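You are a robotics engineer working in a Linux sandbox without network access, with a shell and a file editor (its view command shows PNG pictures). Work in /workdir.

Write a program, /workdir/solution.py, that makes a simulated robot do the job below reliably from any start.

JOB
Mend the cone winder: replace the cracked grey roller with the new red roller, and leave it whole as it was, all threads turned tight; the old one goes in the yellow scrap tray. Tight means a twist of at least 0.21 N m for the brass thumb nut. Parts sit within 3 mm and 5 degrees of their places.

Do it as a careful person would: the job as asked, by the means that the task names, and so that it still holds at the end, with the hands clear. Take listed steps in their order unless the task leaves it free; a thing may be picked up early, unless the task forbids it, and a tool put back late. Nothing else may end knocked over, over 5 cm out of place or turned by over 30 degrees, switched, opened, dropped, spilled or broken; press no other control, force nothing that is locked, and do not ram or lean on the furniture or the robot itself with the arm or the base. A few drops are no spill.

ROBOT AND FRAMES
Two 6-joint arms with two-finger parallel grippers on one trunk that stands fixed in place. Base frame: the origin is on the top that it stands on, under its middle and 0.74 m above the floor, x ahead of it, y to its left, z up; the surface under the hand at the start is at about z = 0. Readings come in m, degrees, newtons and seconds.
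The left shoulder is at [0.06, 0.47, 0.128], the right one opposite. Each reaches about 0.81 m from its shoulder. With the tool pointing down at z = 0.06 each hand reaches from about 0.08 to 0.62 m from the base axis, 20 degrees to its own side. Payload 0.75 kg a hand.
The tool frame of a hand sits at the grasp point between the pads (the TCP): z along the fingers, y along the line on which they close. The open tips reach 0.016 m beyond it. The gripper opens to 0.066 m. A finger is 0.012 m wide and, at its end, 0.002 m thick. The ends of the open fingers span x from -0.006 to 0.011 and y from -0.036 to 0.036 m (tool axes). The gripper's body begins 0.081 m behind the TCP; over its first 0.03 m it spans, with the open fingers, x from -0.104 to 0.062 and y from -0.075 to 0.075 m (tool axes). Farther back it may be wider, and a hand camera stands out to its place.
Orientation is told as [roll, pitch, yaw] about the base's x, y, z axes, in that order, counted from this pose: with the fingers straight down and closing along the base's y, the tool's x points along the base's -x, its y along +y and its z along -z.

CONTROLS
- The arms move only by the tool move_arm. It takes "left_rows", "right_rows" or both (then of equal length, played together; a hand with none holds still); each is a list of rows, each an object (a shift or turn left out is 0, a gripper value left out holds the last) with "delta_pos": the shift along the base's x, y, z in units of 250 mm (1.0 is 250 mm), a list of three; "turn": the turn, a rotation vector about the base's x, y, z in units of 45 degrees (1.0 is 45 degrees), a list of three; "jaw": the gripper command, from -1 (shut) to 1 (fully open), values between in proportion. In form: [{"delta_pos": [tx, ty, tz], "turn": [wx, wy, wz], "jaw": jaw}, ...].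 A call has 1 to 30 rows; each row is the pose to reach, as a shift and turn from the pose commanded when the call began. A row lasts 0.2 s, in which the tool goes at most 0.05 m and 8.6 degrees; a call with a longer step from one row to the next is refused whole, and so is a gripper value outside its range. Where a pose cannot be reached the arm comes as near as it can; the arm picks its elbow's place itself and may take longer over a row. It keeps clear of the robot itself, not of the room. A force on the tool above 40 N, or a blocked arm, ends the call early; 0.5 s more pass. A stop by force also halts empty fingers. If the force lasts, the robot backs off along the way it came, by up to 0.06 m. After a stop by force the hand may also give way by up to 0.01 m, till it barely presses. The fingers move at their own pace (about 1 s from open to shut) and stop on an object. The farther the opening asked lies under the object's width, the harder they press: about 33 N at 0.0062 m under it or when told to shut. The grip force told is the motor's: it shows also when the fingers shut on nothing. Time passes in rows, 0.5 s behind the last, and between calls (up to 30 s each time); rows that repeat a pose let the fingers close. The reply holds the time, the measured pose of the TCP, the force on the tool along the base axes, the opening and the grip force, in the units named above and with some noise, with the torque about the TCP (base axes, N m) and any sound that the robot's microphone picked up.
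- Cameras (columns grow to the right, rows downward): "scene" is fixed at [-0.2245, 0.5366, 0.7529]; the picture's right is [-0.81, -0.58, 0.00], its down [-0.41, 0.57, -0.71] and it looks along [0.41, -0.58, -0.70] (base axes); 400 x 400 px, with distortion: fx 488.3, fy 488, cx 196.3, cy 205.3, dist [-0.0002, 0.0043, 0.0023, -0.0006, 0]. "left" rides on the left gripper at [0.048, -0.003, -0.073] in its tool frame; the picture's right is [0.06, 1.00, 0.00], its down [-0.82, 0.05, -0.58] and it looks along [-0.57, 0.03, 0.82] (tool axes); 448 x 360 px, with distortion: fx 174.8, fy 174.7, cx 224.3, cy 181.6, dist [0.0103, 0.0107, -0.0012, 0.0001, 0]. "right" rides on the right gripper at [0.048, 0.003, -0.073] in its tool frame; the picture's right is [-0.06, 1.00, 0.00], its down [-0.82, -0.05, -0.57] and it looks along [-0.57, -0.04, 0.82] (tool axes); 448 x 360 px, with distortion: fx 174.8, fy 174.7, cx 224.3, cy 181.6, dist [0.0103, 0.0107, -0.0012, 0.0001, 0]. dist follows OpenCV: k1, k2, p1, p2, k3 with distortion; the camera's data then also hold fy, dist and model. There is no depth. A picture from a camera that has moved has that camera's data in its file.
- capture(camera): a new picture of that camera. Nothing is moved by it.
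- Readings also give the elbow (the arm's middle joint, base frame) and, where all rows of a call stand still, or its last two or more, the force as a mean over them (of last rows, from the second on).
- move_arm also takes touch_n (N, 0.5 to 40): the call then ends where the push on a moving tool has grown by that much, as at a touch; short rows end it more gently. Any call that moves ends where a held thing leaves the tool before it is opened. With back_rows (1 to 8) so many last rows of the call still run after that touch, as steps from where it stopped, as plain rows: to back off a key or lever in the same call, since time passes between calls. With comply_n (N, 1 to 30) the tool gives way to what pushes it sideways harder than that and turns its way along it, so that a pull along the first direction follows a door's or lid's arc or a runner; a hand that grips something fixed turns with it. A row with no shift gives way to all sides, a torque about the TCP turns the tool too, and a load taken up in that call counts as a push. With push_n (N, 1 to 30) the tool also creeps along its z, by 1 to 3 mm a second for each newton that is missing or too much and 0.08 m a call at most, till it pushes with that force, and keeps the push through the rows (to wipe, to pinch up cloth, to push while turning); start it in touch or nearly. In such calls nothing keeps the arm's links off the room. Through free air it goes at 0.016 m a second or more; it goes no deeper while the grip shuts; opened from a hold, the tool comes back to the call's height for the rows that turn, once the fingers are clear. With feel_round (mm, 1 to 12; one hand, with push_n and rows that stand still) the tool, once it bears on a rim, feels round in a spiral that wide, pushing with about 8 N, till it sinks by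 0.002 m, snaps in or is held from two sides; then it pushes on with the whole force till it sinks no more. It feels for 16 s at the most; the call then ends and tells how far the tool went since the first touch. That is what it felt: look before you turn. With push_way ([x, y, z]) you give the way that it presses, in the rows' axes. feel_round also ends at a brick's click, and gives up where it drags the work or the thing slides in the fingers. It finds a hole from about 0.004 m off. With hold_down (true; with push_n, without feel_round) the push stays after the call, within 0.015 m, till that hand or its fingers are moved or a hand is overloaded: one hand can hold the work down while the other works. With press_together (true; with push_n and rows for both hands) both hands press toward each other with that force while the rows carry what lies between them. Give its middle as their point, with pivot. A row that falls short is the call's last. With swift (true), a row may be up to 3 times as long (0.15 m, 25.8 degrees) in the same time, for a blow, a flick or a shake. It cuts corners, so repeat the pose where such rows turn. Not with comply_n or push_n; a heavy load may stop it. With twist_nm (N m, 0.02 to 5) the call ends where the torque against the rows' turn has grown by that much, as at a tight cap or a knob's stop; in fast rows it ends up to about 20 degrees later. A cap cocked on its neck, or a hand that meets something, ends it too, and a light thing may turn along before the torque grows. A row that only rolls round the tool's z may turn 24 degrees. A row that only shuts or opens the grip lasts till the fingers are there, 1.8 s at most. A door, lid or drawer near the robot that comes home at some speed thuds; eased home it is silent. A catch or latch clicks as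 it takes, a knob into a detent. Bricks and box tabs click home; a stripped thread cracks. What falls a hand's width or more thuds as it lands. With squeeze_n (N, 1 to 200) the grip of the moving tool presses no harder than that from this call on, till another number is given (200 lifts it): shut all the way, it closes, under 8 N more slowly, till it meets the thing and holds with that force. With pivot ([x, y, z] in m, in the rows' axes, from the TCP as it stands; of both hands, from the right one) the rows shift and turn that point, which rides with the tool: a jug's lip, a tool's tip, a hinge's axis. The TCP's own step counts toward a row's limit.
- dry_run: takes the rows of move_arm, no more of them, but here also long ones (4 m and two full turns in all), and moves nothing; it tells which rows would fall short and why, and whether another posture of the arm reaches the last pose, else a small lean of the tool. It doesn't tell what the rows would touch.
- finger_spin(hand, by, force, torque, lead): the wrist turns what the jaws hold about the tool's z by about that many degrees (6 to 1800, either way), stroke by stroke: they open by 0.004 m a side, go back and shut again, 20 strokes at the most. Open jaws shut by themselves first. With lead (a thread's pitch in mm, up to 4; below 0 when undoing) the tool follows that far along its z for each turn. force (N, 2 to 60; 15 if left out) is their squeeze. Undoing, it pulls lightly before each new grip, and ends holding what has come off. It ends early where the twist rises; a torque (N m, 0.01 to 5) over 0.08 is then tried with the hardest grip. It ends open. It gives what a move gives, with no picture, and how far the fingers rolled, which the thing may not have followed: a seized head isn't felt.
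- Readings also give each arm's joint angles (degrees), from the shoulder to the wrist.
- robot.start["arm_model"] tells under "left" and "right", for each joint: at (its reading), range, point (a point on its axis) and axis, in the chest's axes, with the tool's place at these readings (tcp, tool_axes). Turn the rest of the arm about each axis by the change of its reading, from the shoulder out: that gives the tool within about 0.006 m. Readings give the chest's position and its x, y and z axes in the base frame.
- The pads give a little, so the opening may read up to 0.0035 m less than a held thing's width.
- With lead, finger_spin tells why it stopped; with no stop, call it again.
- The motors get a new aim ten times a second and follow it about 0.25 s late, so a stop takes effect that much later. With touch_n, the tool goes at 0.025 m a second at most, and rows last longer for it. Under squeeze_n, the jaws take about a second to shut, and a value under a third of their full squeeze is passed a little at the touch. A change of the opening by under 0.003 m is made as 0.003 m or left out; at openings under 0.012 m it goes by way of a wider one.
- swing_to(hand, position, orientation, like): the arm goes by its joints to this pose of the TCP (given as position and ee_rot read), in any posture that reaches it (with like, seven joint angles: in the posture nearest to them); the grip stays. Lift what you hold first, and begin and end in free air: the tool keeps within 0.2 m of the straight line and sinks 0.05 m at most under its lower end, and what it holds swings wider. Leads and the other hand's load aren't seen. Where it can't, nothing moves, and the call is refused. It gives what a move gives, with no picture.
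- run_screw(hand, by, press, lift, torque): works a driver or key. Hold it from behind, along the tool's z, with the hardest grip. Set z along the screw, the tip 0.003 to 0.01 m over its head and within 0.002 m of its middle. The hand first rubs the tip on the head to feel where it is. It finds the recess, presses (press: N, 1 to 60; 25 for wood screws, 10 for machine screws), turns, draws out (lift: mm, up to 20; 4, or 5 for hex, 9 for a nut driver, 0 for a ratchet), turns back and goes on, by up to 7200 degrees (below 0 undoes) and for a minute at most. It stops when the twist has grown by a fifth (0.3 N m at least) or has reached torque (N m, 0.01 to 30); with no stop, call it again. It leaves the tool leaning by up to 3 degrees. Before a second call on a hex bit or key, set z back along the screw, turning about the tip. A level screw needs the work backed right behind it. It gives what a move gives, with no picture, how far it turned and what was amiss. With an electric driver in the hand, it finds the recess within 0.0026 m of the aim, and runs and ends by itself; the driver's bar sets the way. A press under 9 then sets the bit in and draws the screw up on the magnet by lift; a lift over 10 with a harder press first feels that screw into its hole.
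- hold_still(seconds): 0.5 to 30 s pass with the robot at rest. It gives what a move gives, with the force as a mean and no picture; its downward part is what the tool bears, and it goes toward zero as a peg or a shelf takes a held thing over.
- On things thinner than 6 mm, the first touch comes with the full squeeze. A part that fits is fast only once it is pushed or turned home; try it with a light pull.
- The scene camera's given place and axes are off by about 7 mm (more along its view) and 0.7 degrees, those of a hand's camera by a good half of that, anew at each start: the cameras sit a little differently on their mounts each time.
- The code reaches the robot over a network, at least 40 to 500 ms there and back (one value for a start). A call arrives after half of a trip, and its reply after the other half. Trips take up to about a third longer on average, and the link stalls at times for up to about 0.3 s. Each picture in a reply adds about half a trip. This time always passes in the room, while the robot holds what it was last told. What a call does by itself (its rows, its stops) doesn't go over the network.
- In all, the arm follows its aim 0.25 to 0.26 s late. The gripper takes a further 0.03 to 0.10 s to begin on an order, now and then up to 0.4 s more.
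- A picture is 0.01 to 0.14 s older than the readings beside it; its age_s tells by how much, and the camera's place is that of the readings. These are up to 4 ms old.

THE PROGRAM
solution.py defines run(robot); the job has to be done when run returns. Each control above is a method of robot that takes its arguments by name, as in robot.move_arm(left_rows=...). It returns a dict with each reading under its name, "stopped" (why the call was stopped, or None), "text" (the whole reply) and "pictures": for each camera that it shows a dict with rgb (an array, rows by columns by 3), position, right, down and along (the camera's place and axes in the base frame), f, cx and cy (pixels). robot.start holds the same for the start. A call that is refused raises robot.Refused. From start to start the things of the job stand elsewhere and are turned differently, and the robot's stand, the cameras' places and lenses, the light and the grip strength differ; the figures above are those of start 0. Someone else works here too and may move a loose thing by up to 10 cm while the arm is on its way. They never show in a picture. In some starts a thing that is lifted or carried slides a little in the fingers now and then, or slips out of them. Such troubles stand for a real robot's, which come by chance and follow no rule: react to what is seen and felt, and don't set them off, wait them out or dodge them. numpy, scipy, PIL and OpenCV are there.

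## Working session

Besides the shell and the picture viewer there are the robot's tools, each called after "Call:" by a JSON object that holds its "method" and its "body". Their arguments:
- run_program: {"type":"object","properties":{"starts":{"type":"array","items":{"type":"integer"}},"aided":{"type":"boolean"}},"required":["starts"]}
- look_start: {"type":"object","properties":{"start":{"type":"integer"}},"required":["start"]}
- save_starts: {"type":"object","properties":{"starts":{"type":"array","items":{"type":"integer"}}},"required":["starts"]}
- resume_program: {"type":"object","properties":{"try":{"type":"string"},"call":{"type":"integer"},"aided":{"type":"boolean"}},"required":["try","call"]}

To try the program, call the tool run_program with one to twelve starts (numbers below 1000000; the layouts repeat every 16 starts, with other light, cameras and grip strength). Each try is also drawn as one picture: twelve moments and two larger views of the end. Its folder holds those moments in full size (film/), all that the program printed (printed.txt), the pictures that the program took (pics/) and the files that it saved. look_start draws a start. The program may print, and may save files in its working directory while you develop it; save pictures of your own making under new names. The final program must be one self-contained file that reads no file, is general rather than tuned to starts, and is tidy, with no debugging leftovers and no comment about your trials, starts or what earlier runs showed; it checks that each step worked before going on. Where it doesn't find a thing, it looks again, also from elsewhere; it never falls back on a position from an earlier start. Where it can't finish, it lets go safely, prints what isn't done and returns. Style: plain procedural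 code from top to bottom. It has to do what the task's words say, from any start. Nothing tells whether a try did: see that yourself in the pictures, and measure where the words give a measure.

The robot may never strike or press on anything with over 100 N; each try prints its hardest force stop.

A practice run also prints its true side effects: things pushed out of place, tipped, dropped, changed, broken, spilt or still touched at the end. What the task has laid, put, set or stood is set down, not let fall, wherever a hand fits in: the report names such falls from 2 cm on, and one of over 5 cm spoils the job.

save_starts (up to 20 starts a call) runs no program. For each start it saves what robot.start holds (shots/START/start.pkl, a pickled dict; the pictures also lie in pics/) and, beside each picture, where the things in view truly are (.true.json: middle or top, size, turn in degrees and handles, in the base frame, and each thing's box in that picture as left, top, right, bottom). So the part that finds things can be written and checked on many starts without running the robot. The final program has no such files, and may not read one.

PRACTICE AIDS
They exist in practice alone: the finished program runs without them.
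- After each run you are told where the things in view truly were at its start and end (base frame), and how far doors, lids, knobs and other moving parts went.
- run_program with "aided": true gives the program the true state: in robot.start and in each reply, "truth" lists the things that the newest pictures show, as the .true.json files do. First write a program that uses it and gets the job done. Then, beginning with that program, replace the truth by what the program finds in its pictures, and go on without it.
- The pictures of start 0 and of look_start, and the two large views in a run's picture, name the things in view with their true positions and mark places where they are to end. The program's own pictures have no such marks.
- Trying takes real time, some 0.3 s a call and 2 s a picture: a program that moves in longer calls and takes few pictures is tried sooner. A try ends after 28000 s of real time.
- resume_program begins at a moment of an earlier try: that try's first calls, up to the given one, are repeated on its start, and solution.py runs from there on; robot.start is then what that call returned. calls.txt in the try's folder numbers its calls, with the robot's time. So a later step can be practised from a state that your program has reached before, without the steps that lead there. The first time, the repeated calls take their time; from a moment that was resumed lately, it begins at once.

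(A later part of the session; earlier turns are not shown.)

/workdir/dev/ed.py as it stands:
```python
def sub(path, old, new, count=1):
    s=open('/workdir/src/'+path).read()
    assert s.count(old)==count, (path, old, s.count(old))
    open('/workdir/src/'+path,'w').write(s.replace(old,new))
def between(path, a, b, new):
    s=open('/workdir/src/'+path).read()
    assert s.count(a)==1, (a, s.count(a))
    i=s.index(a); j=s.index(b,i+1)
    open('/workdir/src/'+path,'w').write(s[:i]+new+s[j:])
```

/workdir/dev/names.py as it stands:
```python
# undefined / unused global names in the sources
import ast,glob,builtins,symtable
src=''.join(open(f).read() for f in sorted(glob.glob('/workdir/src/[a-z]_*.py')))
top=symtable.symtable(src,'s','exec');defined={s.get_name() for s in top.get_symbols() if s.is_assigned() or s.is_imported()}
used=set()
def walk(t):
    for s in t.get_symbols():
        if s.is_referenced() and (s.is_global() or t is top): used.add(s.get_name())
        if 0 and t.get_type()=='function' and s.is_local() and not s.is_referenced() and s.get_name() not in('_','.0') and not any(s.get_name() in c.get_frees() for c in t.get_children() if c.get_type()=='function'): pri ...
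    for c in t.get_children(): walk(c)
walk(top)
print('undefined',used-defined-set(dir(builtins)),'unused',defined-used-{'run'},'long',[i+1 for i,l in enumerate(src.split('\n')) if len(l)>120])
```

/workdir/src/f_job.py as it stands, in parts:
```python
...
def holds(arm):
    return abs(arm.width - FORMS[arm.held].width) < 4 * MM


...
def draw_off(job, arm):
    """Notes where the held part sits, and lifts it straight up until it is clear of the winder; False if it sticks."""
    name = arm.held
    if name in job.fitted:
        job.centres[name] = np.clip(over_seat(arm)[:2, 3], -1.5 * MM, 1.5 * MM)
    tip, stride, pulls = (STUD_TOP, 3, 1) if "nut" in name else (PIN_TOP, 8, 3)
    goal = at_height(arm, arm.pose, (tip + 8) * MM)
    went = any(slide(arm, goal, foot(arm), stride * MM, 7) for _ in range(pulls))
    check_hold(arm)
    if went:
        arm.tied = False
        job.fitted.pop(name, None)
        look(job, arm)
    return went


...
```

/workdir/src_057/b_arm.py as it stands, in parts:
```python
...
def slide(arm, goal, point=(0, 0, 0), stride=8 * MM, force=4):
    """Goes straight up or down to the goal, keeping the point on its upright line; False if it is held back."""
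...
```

Call:
{"method": "run_program", "body": {"starts": [35,36,22,40,41,42,43,44]}}

```text
start 35: the program ran to its end; ended at 1990 s after 1074 calls; force stops 0; side effects: none; picture: runs/061_start35/film.png
truly, at the start (base frame, m): blue winder base middle [0.145, -0.065, 0.052], turned -82.0 degrees; crank wheel middle [0.139, -0.02, 0.043], turned -82.0 degrees; new red roller middle [0.142, -0.282, 0.03], turned -106.0 degrees; bridge bar middle [0.149, -0.092, 0.044], turned -82.0 degrees; cream winding core middle [0.149, -0.092, 0.099], turned -82.0 degrees; brass thumb nut middle [0.102, -0.098, 0.055], turned -82.0 degrees; brass thumb nut middle [0.195, -0.086, 0.055], turned -82.0 degrees; cracked grey roller middle [0.149, -0.092, 0.042], turned -82.0 degrees; scrap top [0.109, 0.284, 0.004], turned -77.0 degrees; blue towel middle [0.29, 0.516, 0.026], its own corners [[0.234, 0.43, 0.009], [0.267, 0.485, 0.001], [0.325, 0.6, 0.001], [0.23, 0.48, 0.014]], 16% lying open; spares board middle [0.142, -0.282, 0.003], turned -106.0 degrees; yellow scrap tray middle [0.109, 0.284, 0.013], turned -77.0 degrees
truly, at the end (base frame, m): blue winder base middle [0.144, -0.068, 0.052], turned -84.0 degrees; crank wheel middle [0.139, -0.024, 0.043], turned -84.0 degrees; new red roller middle [0.147, -0.096, 0.042], turned -99.0 degrees; bridge bar middle [0.148, -0.096, 0.044], turned -83.0 degrees; cream winding core middle [0.148, -0.096, 0.099], turned -69.0 degrees; brass thumb nut middle [0.101, -0.101, 0.055], turned 89.0 degrees; brass thumb nut middle [0.194, -0.091, 0.055], turned 100.0 degrees; cracked grey roller middle [0.108, 0.286, 0.028], turned 12.0 degrees; scrap top [0.11, 0.284, 0.004], turned -77.0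 degrees; blue towel middle [0.29, 0.516, 0.026], its own corners [[0.234, 0.43, 0.009], [0.267, 0.485, 0.001], [0.325, 0.6, 0.001], [0.23, 0.48, 0.014]], 16% lying open; spares board middle [0.142, -0.283, 0.003], turned -106.0 degrees; yellow scrap tray middle [0.11, 0.284, 0.013], turned -77.0 degrees; cone winder leaflet middle [0.427, 0.015, 0.133], turned -81.0 degrees
  53    !! move_arm t=109.7 stopped=stopped in row 6 (right hand): the held thing left the tool; the commanded pose is now the measured one stopped in
  55    XX draw_off: the core slipped
Trouble: the core slipped.
The far nut is tight: the wrist read 0.42 N m.
The near nut is tight: the wrist read 0.42 N m.
The winder is mended.
cpu 27.6 calls 1074 pics 143

start 36: the program ran to its end; ended at 2374 s after 1146 calls; force stops 0; side effects: none; picture: runs/061_start36/film.png
truly, at the start (base frame, m): blue winder base middle [0.18, 0.004, 0.052], turned -93.0 degrees; crank wheel middle [0.182, 0.049, 0.043], turned -93.0 degrees; new red roller middle [0.122, -0.272, 0.03], turned -127.0 degrees; bridge bar middle [0.178, -0.024, 0.044], turned -93.0 degrees; cream winding core middle [0.178, -0.024, 0.099], turned -93.0 degrees; brass thumb nut middle [0.131, -0.021, 0.055], turned -93.0 degrees; brass thumb nut middle [0.225, -0.026, 0.055], turned -93.0 degrees; cracked grey roller middle [0.178, -0.024, 0.042], turned -93.0 degrees; scrap top [0.156, 0.265, 0.004], turned -122.0 degrees; cone winder leaflet middle [0.438, -0.067, 0.133], turned -99.0 degrees; yellow scrap tray middle [0.156, 0.265, 0.013], turned -122.0 degrees; spares board middle [0.122, -0.272, 0.003], turned -127.0 degrees
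truly, at the end (base frame, m): blue winder base middle [0.177, -0.003, 0.052], turned -94.0 degrees; crank wheel middle [0.181, 0.041, 0.043], turned -94.0 degrees; new red roller middle [0.175, -0.031, 0.042], turned -132.0 degrees; bridge bar middle [0.176, -0.031, 0.044], turned -94.0 degrees; cream winding core middle [0.175, -0.031, 0.099], turned -94.0 degrees; brass thumb nut middle [0.129, -0.027, 0.055], turned 130.0 degrees; brass thumb nut middle [0.222, -0.034, 0.055], turned 131.0 degrees; cracked grey roller middle [0.156, 0.264, 0.028], turned 5.0 degrees; scrap top [0.156, 0.265, 0.004], turned -122.0 degrees; yellow scrap tray middle [0.156, 0.265, 0.013], turned -122.0 degrees; spares board middle [0.122, -0.272, 0.003], turned -127.0 degrees; blue towel middle [0.29, 0.566, 0.026], its own corners [[0.234, 0.48, 0.009], [0.267, 0.535, 0.001], [0.325, 0.65, 0.001], [0.23, 0.53, 0.014]], 16% lying open; cone winder leaflet middle [0.438, -0.067, 0.133], turned -99.0 degrees
The far nut is tight: the wrist read 0.42 N m.
The near nut is tight: the wrist read 0.41 N m.
The winder is mended.
cpu 28.0 calls 1146 pics 141

start 22: the program ran to its end; ended at 2184 s after 1124 calls; force stops 0; side effects: none; picture: runs/061_start22/film.png
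truly, at the start (base frame, m): blue winder base middle [0.145, -0.085, 0.052], turned -82.0 degrees; crank wheel middle [0.139, -0.04, 0.043], turned -82.0 degrees; new red roller middle [0.038, -0.288, 0.03], turned -92.0 degrees; bridge bar middle [0.149, -0.112, 0.044], turned -82.0 degrees; cream winding core middle [0.149, -0.112, 0.099], turned -82.0 degrees; brass thumb nut middle [0.102, -0.118, 0.055], turned -82.0 degrees; brass thumb nut middle [0.195, -0.106, 0.055], turned -82.0 degrees; cracked grey roller middle [0.149, -0.112, 0.042], turned -82.0 degrees; scrap top [0.039, 0.25, 0.004], turned -85.0 degrees; blue towel middle [0.24, 0.516, 0.026], its own corners [[0.184, 0.43, 0.009], [0.217, 0.485, 0.001], [0.275, 0.6, 0.001], [0.18, 0.48, 0.014]], 16% lying open; cone winder leaflet middle [0.373, -0.115, 0.133], turned -87.0 degrees
truly, at the end (base frame, m): blue winder base middle [0.144, -0.089, 0.052], turned -83.0 degrees; crank wheel middle [0.138, -0.044, 0.043], turned -83.0 degrees; new red roller middle [0.147, -0.116, 0.042], turned -85.0 degrees; bridge bar middle [0.146, -0.117, 0.044], turned -83.0 degrees; cream winding core middle [0.147, -0.116, 0.099], turned -83.0 degrees; brass thumb nut middle [0.1, -0.122, 0.055], turned 141.0 degrees; brass thumb nut middle [0.194, -0.11, 0.055], turned 83.0 degrees; cracked grey roller middle [0.039, 0.25, 0.028], turned -7.0 degrees; scrap top [0.038, 0.248, 0.004], turned -85.0 degrees; blue towel middle [0.24, 0.516, 0.026], its own corners [[0.184, 0.43, 0.009], [0.217, 0.485, 0.001], [0.275, 0.6, 0.001], [0.18, 0.48, 0.014]], 16% lying open; spares board middle [0.038, -0.289, 0.003], turned -92.0 degrees; yellow scrap tray middle [0.038, 0.248, 0.013], turned -85.0 degrees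; cone winder leaflet middle [0.373, -0.115, 0.133], turned -87.0 degrees
The far nut is tight: the wrist read 0.50 N m.
The near nut is tight: the wrist read 0.45 N m.
The winder is mended.
cpu 27.2 calls 1124 pics 139

start 40: the program ran to its end; ended at 2230 s after 1155 calls; force stops 0; side effects: none; picture: runs/061_start40/film.png
truly, at the start (base frame, m): blue winder base middle [0.166, 0.007, 0.052], turned -92.0 degrees; crank wheel middle [0.168, 0.052, 0.043], turned -92.0 degrees; new red roller middle [0.114, -0.26, 0.03], turned -107.0 degrees; bridge bar middle [0.165, -0.02, 0.044], turned -92.0 degrees; cream winding core middle [0.165, -0.02, 0.099], turned -92.0 degrees; brass thumb nut middle [0.118, -0.018, 0.055], turned -92.0 degrees; brass thumb nut middle [0.212, -0.022, 0.055], turned -92.0 degrees; cracked grey roller middle [0.165, -0.02, 0.042], turned -92.0 degrees; scrap top [0.195, 0.311, 0.004], turned -78.0 degrees; cone winder leaflet middle [0.418, -0.001, 0.133], turned -92.0 degrees; yellow scrap tray middle [0.195, 0.311, 0.013], turned -78.0 degrees; spares board middle [0.114, -0.26, 0.003], turned -107.0 degrees
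truly, at the end (base frame, m): blue winder base middle [0.166, 0.007, 0.052], turned -93.0 degrees; crank wheel middle [0.168, 0.052, 0.043], turned -93.0 degrees; new red roller middle [0.165, -0.021, 0.042], turned -113.0 degrees; bridge bar middle [0.165, -0.021, 0.044], turned -93.0 degrees; cream winding core middle [0.165, -0.021, 0.099], turned -93.0 degrees; brass thumb nut middle [0.118, -0.019, 0.055], turned 131.0 degrees; brass thumb nut middle [0.212, -0.023, 0.055], turned 75.0 degrees; cracked grey roller middle [0.194, 0.309, 0.028], turned 21.0 degrees; scrap top [0.197, 0.308, 0.004], turned -78.0 degrees; yellow scrap tray middle [0.197, 0.308, 0.013], turned -78.0 degrees; spares board middle [0.114, -0.26, 0.003], turned -107.0 degrees; cone winder leaflet middle [0.418, -0.001, 0.133], turned -92.0 degrees
The far nut is tight: the wrist read 0.43 N m.
The near nut is tight: the wrist read 0.46 N m.
The winder is mended.
cpu 28.1 calls 1155 pics 138

start 41: the program ran to its end; ended at 2436 s after 1167 calls; force stops 0; side effects: none; picture: runs/061_start41/film.png
truly, at the start (base frame, m): blue winder base middle [0.188, 0.035, 0.052], turned -85.0 degrees; crank wheel middle [0.184, 0.08, 0.043], turned -85.0 degrees; new red roller middle [0.108, -0.241, 0.03], turned -69.0 degrees; bridge bar middle [0.19, 0.008, 0.044], turned -85.0 degrees; cream winding core middle [0.19, 0.008, 0.099], turned -85.0 degrees; brass thumb nut middle [0.144, 0.004, 0.055], turned -85.0 degrees; brass thumb nut middle [0.237, 0.012, 0.055], turned -85.0 degrees; cracked grey roller middle [0.19, 0.008, 0.042], turned -85.0 degrees; scrap top [0.141, 0.266, 0.004], turned -65.0 degrees; cone winder leaflet middle [0.43, -0.029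, 0.133], turned -104.0 degrees; yellow scrap tray middle [0.141, 0.266, 0.013], turned -65.0 degrees; spares board middle [0.108, -0.241, 0.003], turned -69.0 degrees
truly, at the end (base frame, m): blue winder base middle [0.187, 0.031, 0.052], turned -86.0 degrees; crank wheel middle [0.184, 0.076, 0.043], turned -86.0 degrees; new red roller middle [0.189, 0.004, 0.042], turned -63.0 degrees; bridge bar middle [0.19, 0.004, 0.044], turned -85.0 degrees; cream winding core middle [0.189, 0.004, 0.099], turned -86.0 degrees; brass thumb nut middle [0.142, 0.0, 0.055], turned 136.0 degrees; brass thumb nut middle [0.236, 0.008, 0.055], turned 108.0 degrees; cracked grey roller middle [0.14, 0.267, 0.028], turned 7.0 degrees; scrap top [0.141, 0.266, 0.004], turned -65.0 degrees; yellow scrap tray middle [0.141, 0.266, 0.013], turned -65.0 degrees; spares board middle [0.108, -0.241, 0.003], turned -69.0 degrees; blue towel middle [0.29, 0.566, 0.026], its own corners [[0.234, 0.48, 0.009], [0.267, 0.535, 0.001], [0.325, 0.65, 0.001], [0.23, 0.53, 0.014]], 16% lying open; cone winder leaflet middle [0.43, -0.029, 0.133], turned -104.0 degrees
 560   !! move_arm t=1204.9 stopped=stopped in row 9 (right hand): the held thing left the tool; the commanded pose is now the measured one stopped in
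 560   XX go_over: the red roller slipped
Trouble: the red roller slipped.
The far nut is tight: the wrist read 0.45 N m.
The near nut is tight: the wrist read 0.45 N m.
The winder is mended.
cpu 35.9 calls 1167 pics 145

start 42: the program ran to its end; ended at 2134 s after 1116 calls; force stops 0; side effects: none; picture: runs/061_start42/film.png
truly, at the start (base frame, m): blue winder base middle [0.178, 0.034, 0.052], turned -116.0 degrees; crank wheel middle [0.198, 0.075, 0.043], turned -116.0 degrees; new red roller middle [0.105, -0.246, 0.03], turned -79.0 degrees; bridge bar middle [0.166, 0.009, 0.044], turned -116.0 degrees; cream winding core middle [0.166, 0.009, 0.099], turned -116.0 degrees; brass thumb nut middle [0.124, 0.03, 0.055], turned -116.0 degrees; brass thumb nut middle [0.209, -0.011, 0.055], turned -116.0 degrees; cracked grey roller middle [0.166, 0.009, 0.042], turned -116.0 degrees; scrap top [0.214, 0.289, 0.004], turned -100.0 degrees; cone winder leaflet middle [0.434, -0.035, 0.133], turned -93.0 degrees; yellow scrap tray middle [0.214, 0.289, 0.013], turned -100.0 degrees; spares board middle [0.105, -0.246, 0.003], turned -79.0 degrees; blue towel middle [0.29, 0.566, 0.026], its own corners [[0.234, 0.48, 0.009], [0.267, 0.535, 0.001], [0.325, 0.65, 0.001], [0.23, 0.53, 0.014]], 16% lying open
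truly, at the end (base frame, m): blue winder base middle [0.178, 0.027, 0.052], turned -115.0 degrees; crank wheel middle [0.197, 0.067, 0.043], turned -115.0 degrees; new red roller middle [0.166, 0.002, 0.042], turned -98.0 degrees; bridge bar middle [0.166, 0.002, 0.044], turned -115.0 degrees; cream winding core middle [0.166, 0.001, 0.099], turned -115.0 degrees; brass thumb nut middle [0.123, 0.022, 0.055], turned 110.0 degrees; brass thumb nut middle [0.208, -0.018, 0.055], turned 110.0 degrees; cracked grey roller middle [0.211, 0.291, 0.028], turned 3.0 degrees; scrap top [0.214, 0.289, 0.004], turned -100.0 degrees; yellow scrap tray middle [0.214, 0.289, 0.013], turned -100.0 degrees; spares board middle [0.105, -0.246, 0.003], turned -79.0 degrees; blue towel middle [0.29, 0.566, 0.026], its own corners [[0.234, 0.48, 0.009], [0.267, 0.535, 0.001], [0.325, 0.65, 0.001], [0.23, 0.53, 0.014]], 16% lying open; cone winder leaflet middle [0.434, -0.035, 0.133], turned -93.0 degrees
The far nut is tight: the wrist read 0.42 N m.
The near nut is tight: the wrist read 0.44 N m.
The winder is mended.
cpu 27.9 calls 1116 pics 135

start 43: the program ran to its end; ended at 2653 s after 1200 calls; force stops 0; side effects: none; picture: runs/061_start43/film.png
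truly, at the start (base frame, m): blue winder base middle [0.169, -0.015, 0.052], turned -73.0 degrees; crank wheel middle [0.156, 0.028, 0.043], turned -73.0 degrees; new red roller middle [0.159, -0.259, 0.03], turned -74.0 degrees; bridge bar middle [0.177, -0.041, 0.044], turned -73.0 degrees; cream winding core middle [0.177, -0.041, 0.099], turned -73.0 degrees; brass thumb nut middle [0.132, -0.055, 0.055], turned -73.0 degrees; brass thumb nut middle [0.222, -0.028, 0.055], turned -73.0 degrees; cracked grey roller middle [0.177, -0.041, 0.042], turned -73.0 degrees; scrap top [0.201, 0.265, 0.004], turned -85.0 degrees; cone winder leaflet middle [0.434, -0.015, 0.133], turned -88.0 degrees; spares board middle [0.159, -0.259, 0.003], turned -74.0 degrees; yellow scrap tray middle [0.201, 0.265, 0.013], turned -85.0 degrees
truly, at the end (base frame, m): blue winder base middle [0.169, -0.016, 0.052], turned -73.0 degrees; crank wheel middle [0.156, 0.027, 0.043], turned -73.0 degrees; new red roller middle [0.177, -0.042, 0.042], turned -55.0 degrees; bridge bar middle [0.177, -0.043, 0.044], turned -73.0 degrees; cream winding core middle [0.178, -0.042, 0.099], turned -73.0 degrees; brass thumb nut middle [0.132, -0.056, 0.055], turned 151.0 degrees; brass thumb nut middle [0.222, -0.028, 0.055], turned -123.0 degrees; cracked grey roller middle [0.199, 0.265, 0.028], turned 40.0 degrees; scrap top [0.201, 0.265, 0.004], turned -85.0 degrees; yellow scrap tray middle [0.201, 0.265, 0.013], turned -85.0 degrees; spares board middle [0.159, -0.259, 0.003], turned -74.0 degrees; cone winder leaflet middle [0.434, -0.015, 0.133], turned -88.0 degrees
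The far nut is tight: the wrist read 0.53 N m.
The near nut is tight: the wrist read 0.45 N m.
The winder is mended.
cpu 29.4 calls 1200 pics 152

start 44: the program ran to its end; ended at 2094 s after 1104 calls; force stops 0; side effects: none; picture: runs/061_start44/film.png
truly, at the start (base frame, m): blue winder base middle [0.173, 0.006, 0.052], turned -122.0 degrees; crank wheel middle [0.197, 0.045, 0.043], turned -122.0 degrees; new red roller middle [0.123, -0.224, 0.03], turned -84.0 degrees; bridge bar middle [0.159, -0.017, 0.044], turned -122.0 degrees; cream winding core middle [0.159, -0.017, 0.099], turned -122.0 degrees; brass thumb nut middle [0.119, 0.008, 0.055], turned -122.0 degrees; brass thumb nut middle [0.199, -0.042, 0.055], turned -122.0 degrees; cracked grey roller middle [0.159, -0.017, 0.042], turned -122.0 degrees; scrap top [0.12, 0.257, 0.004], turned -123.0 degrees; cone winder leaflet middle [0.439, -0.065, 0.133], turned -91.0 degrees; yellow scrap tray middle [0.12, 0.257, 0.013], turned -123.0 degrees; spares board middle [0.123, -0.224, 0.003], turned -84.0 degrees
truly, at the end (base frame, m): blue winder base middle [0.173, 0.003, 0.052], turned -122.0 degrees; crank wheel middle [0.197, 0.041, 0.043], turned -122.0 degrees; new red roller middle [0.159, -0.021, 0.042], turned -115.0 degrees; bridge bar middle [0.159, -0.021, 0.044], turned -122.0 degrees; cream winding core middle [0.159, -0.02, 0.099], turned -121.0 degrees; brass thumb nut middle [0.119, 0.004, 0.055], turned 101.0 degrees; brass thumb nut middle [0.198, -0.046, 0.055], turned 94.0 degrees; cracked grey roller middle [0.121, 0.257, 0.028], turned -26.0 degrees; scrap top [0.12, 0.257, 0.004], turned -124.0 degrees; yellow scrap tray middle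 [0.12, 0.257, 0.013], turned -124.0 degrees; blue towel middle [0.29, 0.566, 0.026], its own corners [[0.234, 0.48, 0.009], [0.267, 0.535, 0.001], [0.325, 0.65, 0.001], [0.23, 0.53, 0.014]], 16% lying open; spares board middle [0.123, -0.224, 0.003], turned -84.0 degrees; cone winder leaflet middle [0.439, -0.065, 0.133], turned -91.0 degrees
The far nut is tight: the wrist read 0.58 N m.
The near nut is tight: the wrist read 0.40 N m.
The winder is mended.
cpu 27.5 calls 1104 pics 137
```

```bash
cd /workdir && cat > dev/dips.sh <<'E'
#!/bin/bash
for r in "$@"; do echo -n "${r#runs/} "; awk '/^ *[0-9]+ (refit|screw_on)/{n=substr($3,3,4); printf "| %s ",n} /dip [0-9]/{printf "%s%s ", $7, ($(NF-2)>5?"!":"")} END{print ""}' $r/trace.txt | cut -c1-400; done
E
chmod +x dev/dips.sh; dev/dips.sh runs/061_*; awk '$1>=40 && $1<=75' runs/061_start35/trace.txt | cut -c1-170;  awk '$1>=553 && $1<=640' runs/061_start41/trace.txt | cut -c1-150 | grep -v "settle\|slide"
```

```text
061_start22 | red 77.4 | bar' 19.9 11.9 4.5! | far 9.3! 5.3 | near 5.4 | core 38.7 9.8! 9.7! 3.9 
061_start35 | red 75.8 | bar' 18.5 11.4 4.2 | far 5.8 | near 5.8! | core 36.2 3.1 
061_start36 | red 75.0 | bar' 20.3 16.0 13.4 2.6 | far 9.5 9.5! 5.5 | near 5.0 | core 38.2 11.3! 5.7 
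061_start40 | red 73.3 | bar' 17.1 9.7 0.0 | far 9.3! 5.5 | near 9.7! 9.9! 5.6 | core 36.8 0.9 
061_start41 | red | red 74.7 | bar' 25.4! 25.9! 18.8 11.5 3.8! | far 5.2 | near 5.2 | core 38.0 2.8 
061_start42 | red 74.1 | bar' 19.3 10.4 3.2 | far 5.2 | near 5.2 | core 35.6 9.4! 4.6 
061_start43 | red 79.4 | bar' 18.8 11.5 0.2 | far 5.1 | near 9.3! 5.9! | core 37.0 9.5! 9.1! 9.1 9.2 9.5! 9.5 9.4 4.8 
061_start44 | red 75.4 | bar' 17.8 10.5 0.2 | far 5.9 | near 5.8 | core 37.0 2.5 
  46   settle True [-0.5 -0.0 -0.0 | -0.2 -0.2 0.2]
  48   look f107 1.00/141 W [146.6 -87.4 0.6 | -0.0 0.0 -81.1] held 0.92/137 grip [2.4 -0.4 0.6 | -0.2 0.3 0.2] seat [1.4 -0.0 0.2 | -0.1 0.4 0.1]
  48   draw_off 
  53    !! move_arm t=109.7 stopped=stopped in row 6 (right hand): the held thing left the tool; the commanded pose is now the measured one stopped in row 6 (right hand):
  53    slide False [0.3 -2.6 11.7 | -0.7 -0.1 -0.1] w 0.0 F [1 0 0] b 0.0 Tz -0.02
  55    slide True [-1.1 -2.2 -0.7 | -0.5 0.2 0.1] w 0.0 F [-1 -3 -7] b 0.0 Tz 0.04
  55    XX draw_off: the core slipped
  55 recover ['core']
  58  look f108 1.00/231 W [146.5 -87.9 -0.4 | -0.0 0.0 -81.0]
  60  look f109 1.00/267 W [146.4 -87.6 -0.3 | -0.0 0.0 -81.0]
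  60  seat core f115 0.82/98 [0.1 0.5 1.5 | -0.2 -0.0 0.4]
  60 park ['core']
  60  take_off ['core']
  62   look f116 1.00/279 W [146.4 -87.6 -0.3 | 0.0 0.0 -81.0]
  64   look f117 1.00/248 W [146.3 -87.5 -0.2 | -0.0 0.0 -81.0]
  68   slide True [1.0 0.5 3.1 | 0.3 -0.2 -0.3] w 55.0 F [0 4 6] b 0.1 Tz -0.05
  69   settle True [0.2 0.3 0.9 | 0.4 -0.2 -0.0]
  71   look f119 1.00/141 W [146.5 -87.2 0.2 | 0.0 0.0 -81.0] held 0.91/135 grip [2.2 -0.3 1.4 | 0.0 -0.1 -0.0] seat [1.3 -0.9 0.5 | 0.0 0.2 0.2]
  71   draw_off 
 558  grip True f283 0.96/72 [0.9 -0.6 0.1 | -0.1 0.2 -0.5]
 558  put_on 
 560   !! move_arm t=1204.9 stopped=stopped in row 9 (right hand): the held thing left the tool; the commanded pose is now the measured one stopped in
 560   XX go_over: the red roller slipped
 560 recover ['red roller']
 564  look f284 0.94/172 W [206.4 0.4 -0.1 | 0.1 0.0 -86.2]
 566  look f285 0.95/295 W [206.3 0.2 -0.0 | 0.2 0.1 -86.1]
 566  seat red roller f289 0.00/0 False
 566 refit ['red roller']
 566  take_from_table ['red roller']
 566   locate ['red roller']
 566    close_in ['red roller']
 568     loose  none, best ['f309 0.29/24 [ 136 -155    1]', 'f346 0.28/21 [ 139 -145    2]']
 571    loose red roller [ 142 -183    4] 0 f381 1.00/76 
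 571    close_in ['red roller']
 573     loose red roller [ 142 -182    4] 0 f470 0.96/81; red roller [ 142 -182    4] 0 f471 0.96/81 
 576     loose red roller [ 142 -183    5] 0 f501 0.90/91; red roller [ 142 -183    5] 0 f500 0.89/90 
 579     loose red roller [ 142 -183    6] -1 f531 0.90/108; red roller [ 142 -183    6] 0 f530 0.90/108 
 589  grip True f560 0.95/73 [-1.0 -0.4 1.2 | 0.0 0.1 0.1]
 589  put_on 
 591   carried at 110
 592   look f562 1.00/150 W [206.4 0.6 -0.4 | 0.1 -0.0 -86.2] held 0.97/76 grip [-0.8 -0.5 1.0 | 0.1 0.0 0.1] seat [-0.1 -0.2 92.4 | -0.0 -0.0 0.0]
 592   pass_tip 
 594    look f564 1.00/150 W [206.4 0.1 -0.2 | 0.1 -0.0 -86.2] held 0.97/75 grip [-0.9 -0.5 1.1 | 0.0 0.0 0.1] seat [0.4 -0.2 85.4 | 0.1 0.6 -0.1]
 603    dip 9.8 -> [1.0 0.1 74.7 | 0.2 1.5 0.1] w 14.2 F [-3 -8  1] b 0.0 Tz 0.01
 604    look f566 1.00/148 W [206.4 0.5 -0.3 | 0.1 -0.0 -86.2] held 1.00/77 grip [-0.9 -0.5 1.3 | -0.0 -0.1 0.1] seat [0.6 0.2 74.9 | 0.1 1.4 0.1]
 618   grip True f569 0.70/55 [-0.8 -0.5 0.8 | -0.0 0.2 0.1]
 618   look f570 1.00/176 W [206.1 0.1 -0.1 | 0.1 0.0 -86.2] held 0.70/55 grip [-0.8 -0.5 0.8 | -0.0 0.2 0.1] seat [1.6 -0.6 -0.9 | -0.1 -0.2 0.2]
 623  look f571 0.98/176 W [206.2 0.6 0.0 | 0.1 -0.0 -86.2]
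 623  seat red roller f572 0.93/53 [0.1 0.7 -0.4 | -0.0 -0.2 -0.0]
 623 refit ['bar']
 623  take_from_table ['bar']
 623   locate ['bar']
 623    close_in ['bar']
 627     loose bar [ 300 -623   -2] 0 f574 1.00/145; bar [ 300 -623   -2] 0 f573 1.00/145 
 628     reach yaw 0 tilt 0
 631     loose bar [ 300 -623   -1] 0 f579 1.00/218; bar [ 299 -624   -1] 0 f580 1.00/218 
 632     reach yaw 0 tilt 0
 634     loose bar [ 300 -623   -1] 0 f586 1.00/253; bar [ 300 -623   -1] 0 f585 1.00/252 
 635   reach yaw 0 tilt 0
```

```bash
cd /workdir && for r in 061_start43 061_start22; do grep -m1 " held " runs/$r/trace.txt | cut -c1-170;  n=$(grep -n "refit \['core" runs/$r/trace.txt | head -1 | cut -d: -f1); tail -n +$n runs/$r/trace.txt | grep -E "dip [0-9]|look|settle" | sed 's/W \[[^]]*\]//; s/look f[0-9]* //' | cut -c1-150 | tail -n +3; done
```

```text
  39   look f107 1.00/141 W [172.4 -37.4 -0.1 | 0.0 -0.1 -72.8] held 0.96/134 grip [0.3 0.2 -0.4 | 0.1 0.2 -0.1] seat [1.0 -0.2 -0.4 | -0.2 0.0 -0.1]
1110    1.00/154  held 0.79/112 grip [0.1 -0.7 -0.5 | -1.0 -0.1 -0.2] seat [2.7 -0.6 49.7 | -0.1 -0.1 0.1]
1116    settle True [0.2 -0.2 -0.4 | 0.1 0.0 0.2]
1117    dip 10.4 -> [-0.2 -0.1 37.0 | 0.7 1.6 -0.5] w 33.9 F [ -3 -12  -4] b 0.0 Tz 0.01
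1118    1.00/161  held 0.84/117 grip [0.3 -0.7 -0.6 | -1.0 -0.2 -0.2] seat [0.1 0.0 36.8 | 0.7 1.5 -0.6]
1123    1.00/143  held 0.93/129 grip [0.9 -0.7 -0.5 | -1.0 -1.0 -0.2] seat [0.9 0.6 14.0 | 0.1 -0.6 0.0]
1125    settle True [0.1 0.1 -0.8 | -0.5 0.2 0.3]
1126    dip 10.8 -> [0.6 -0.1 9.5 | -0.1 0.1 -0.4] w 33.9 F [-1 -6  8] b 5.9 Tz 0.01
1127    1.00/150  held 0.93/130 grip [1.0 -0.6 -0.5 | -0.9 -1.2 -0.2] seat [0.7 -0.0 9.1 | -0.1 -0.1 -0.5]
1129    1.00/138  held 0.91/125 grip [0.8 -0.7 -0.5 | -1.0 -0.9 -0.1] seat [1.0 -0.3 15.2 | -0.5 -0.5 -0.7]
1132    settle True [-0.1 -0.2 -0.5 | -0.4 0.2 0.2]
1133    dip 10.5 -> [1.1 -0.2 9.1 | 0.0 0.1 -0.5] w 33.9 F [-1 -6  8] b 5.6 Tz 0.02
1134    1.00/147  held 0.87/122 grip [0.3 -0.6 -0.5 | -0.9 -0.3 -0.2] seat [0.8 0.1 9.4 | 0.2 0.8 -0.4]
1136    1.00/142  held 0.89/125 grip [0.5 -0.6 -0.6 | -0.8 -0.5 -0.2] seat [1.0 0.1 15.0 | -0.2 0.1 -0.5]
1137    settle True [0.2 0.1 -0.6 | -0.2 0.2 0.0]
1138    dip 10.6 -> [0.3 0.0 9.1 | 0.0 0.4 -0.1] w 33.9 F [-1 -8  6] b 4.4 Tz -0.01
1139    1.00/152  held 0.91/126 grip [0.8 -0.6 -0.6 | -0.8 -0.9 -0.1] seat [0.7 0.2 9.3 | 0.1 0.0 -0.0]
1141    1.00/141  held 0.87/120 grip [0.8 -0.7 -0.6 | -1.0 -0.9 -0.1] seat [1.2 -0.0 14.3 | -0.4 -0.4 -0.2]
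1149    settle True [1.0 -0.0 -0.9 | -0.4 -0.0 0.2]
1150    dip 10.9 -> [1.0 -0.0 9.2 | 0.2 0.1 -0.5] w 33.9 F [-1 -4  8] b 5.0 Tz 0.00
1151    1.00/149  held 0.85/121 grip [0.6 -0.7 -0.6 | -0.9 -0.6 -0.1] seat [0.4 -0.0 9.3 | 0.3 0.3 -0.5]
1153    1.00/139  held 0.86/122 grip [0.6 -0.7 -0.6 | -0.9 -0.6 -0.1] seat [1.0 -0.5 16.4 | -0.1 -0.4 -0.5]
1161    settle True [0.4 0.1 1.3 | -0.4 0.1 0.3]
1162    dip 8.7 -> [1.8 -0.3 9.5 | -0.1 -0.1 -0.3] w 33.9 F [-2 -6  7] b 5.5 Tz -0.01
1163    1.00/136  held 0.89/125 grip [-0.5 -0.7 -0.7 | -1.1 0.5 -0.1] seat [1.0 -0.1 9.4 | -0.3 1.0 -0.3]
1165    1.00/132  held 0.88/125 grip [-0.6 -0.8 -0.8 | -1.1 0.6 -0.1] seat [1.4 -0.3 15.7 | -0.8 0.7 -0.7]
1173    settle True [-0.3 0.0 -1.6 | -0.1 0.1 0.1]
1174    dip 11.6 -> [0.5 -0.3 9.5 | 0.1 0.6 -0.4] w 33.8 F [ -3 -10   4] b 4.2 Tz -0.04
1175    1.00/135  held 0.89/126 grip [-0.1 -0.8 -0.8 | -1.1 0.1 -0.1] seat [0.9 -0.2 9.3 | 0.3 0.0 -0.3]
1177    1.00/133  held 0.91/129 grip [-0.1 -0.7 -0.8 | -1.1 0.1 -0.1] seat [1.2 -0.3 15.9 | -0.2 -0.5 -0.7]
1181    settle True [0.1 -0.2 -0.8 | -0.3 0.2 0.3]
1182    dip 10.8 -> [0.4 -0.3 9.4 | -0.0 0.3 -0.4] w 33.8 F [-1 -3  8] b 4.3 Tz 0.00
1183    1.00/137  held 0.88/125 grip [0.1 -0.8 -0.8 | -1.1 -0.2 -0.0] seat [0.6 -0.3 9.3 | -0.1 -0.0 -0.4]
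1185    1.00/131  held 0.91/128 grip [0.1 -0.7 -0.8 | -1.0 -0.2 -0.0] seat [1.5 -0.3 16.6 | -0.5 -0.7 -0.7]
1188    settle True [-0.1 0.3 -0.3 | -0.3 0.2 0.3]
1189    dip 10.3 -> [0.4 0.1 4.8 | 0.2 0.6 -0.7] w 33.8 F [-1 -2  4] b 0.0 Tz -0.02
1190    1.00/143  held 0.87/123 grip [-0.0 -0.7 -0.7 | -1.0 -0.1 -0.0] seat [0.4 0.4 4.8 | 0.3 0.6 -0.7]
1194   1.00/142  held 0.94/132 grip [-0.2 -0.6 -0.8 | -0.9 0.1 -0.0] seat [0.7 0.1 -0.6 | -0.5 -0.4 -0.3]
1198  1.00/212 
  40   look f107 1.00/143 W [138.0 -110.0 0.4 | 0.1 -0.0 -80.7] held 0.95/143 grip [0.2 0.5 0.7 | 1.0 0.3 -0.2] seat [0.9 0.5 0.0 | 0.8 -0.2 0.0]
1073    0.99/146  held 0.95/142 grip [0.5 0.1 -1.4 | 0.4 1.0 -0.0] seat [2.5 1.9 49.5 | 0.0 -0.2 -0.2]
1081    settle True [0.1 -0.1 -1.4 | 0.1 0.2 -0.1]
1082    dip 11.4 -> [0.9 0.8 38.7 | 0.4 1.5 -0.3] w 33.7 F [1 2 6] b 0.0 Tz -0.03
1083    0.99/162  held 0.95/141 grip [0.4 0.1 -1.4 | 0.4 1.0 -0.1] seat [0.8 0.7 38.6 | 0.4 1.5 -0.2]
1088    1.00/137  held 0.97/145 grip [-0.0 0.1 -1.4 | 0.4 1.6 -0.1] seat [0.3 0.7 13.6 | -0.1 0.3 -0.3]
1096    settle True [0.1 -0.4 -0.1 | -0.0 -0.0 0.0]
1097    dip 10.1 -> [1.6 0.7 9.8 | 0.2 0.2 -0.1] w 33.7 F [ -1 -10  10] b 11.1 Tz 0.01
1098    1.00/138  held 0.93/140 grip [-0.7 0.1 -1.5 | 0.5 2.5 -0.1] seat [1.4 0.6 10.8 | 0.3 1.2 0.0]
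1100    1.00/136  held 0.95/141 grip [-0.6 0.1 -1.5 | 0.4 2.3 -0.1] seat [0.9 0.5 9.8 | 0.2 0.9 -0.3]
1105    settle True [-0.1 -0.2 0.7 | -0.3 -0.0 0.1]
1106    dip 9.3 -> [1.7 0.5 9.7 | 0.1 -0.2 -0.1] w 33.7 F [ -1 -10   9] b 10.4 Tz 0.02
1107    1.00/132  held 0.93/140 grip [-1.3 0.1 -1.4 | 0.4 3.2 -0.1] seat [1.0 0.1 9.9 | 0.1 0.7 -0.3]
1109    1.00/134  held 0.95/144 grip [-1.5 0.1 -1.4 | 0.4 3.4 -0.1] seat [1.2 0.3 11.0 | 0.0 0.7 -0.2]
1112    settle True [0.2 0.0 1.4 | -0.2 -0.0 0.2]
1113    dip 8.6 -> [0.4 0.7 3.9 | 0.3 0.6 -0.5] w 33.7 F [-1  1  6] b 0.0 Tz -0.03
1114    0.99/133  held 0.95/143 grip [-1.3 0.1 -1.4 | 0.4 3.2 -0.1] seat [0.2 0.1 4.0 | 0.3 0.4 -0.6]
1117   1.00/133  held 0.91/138 grip [-2.2 0.1 -1.3 | 0.4 4.3 -0.1] seat [1.1 0.1 -0.1 | -0.3 0.4 -0.2]
1122  0.99/205 
```

```bash
cd /workdir && cat > /tmp/e4.py <<'E'
exec(open('/workdir/dev/ed.py').read())
sub('f_job.py','went = any(slide(arm, goal','went = any(holds(arm) and slide(arm, goal')
E
python3 /tmp/e4.py && ./mk.sh && python3 dev/names.py
```

```text
undefined set() unused set() long []
```

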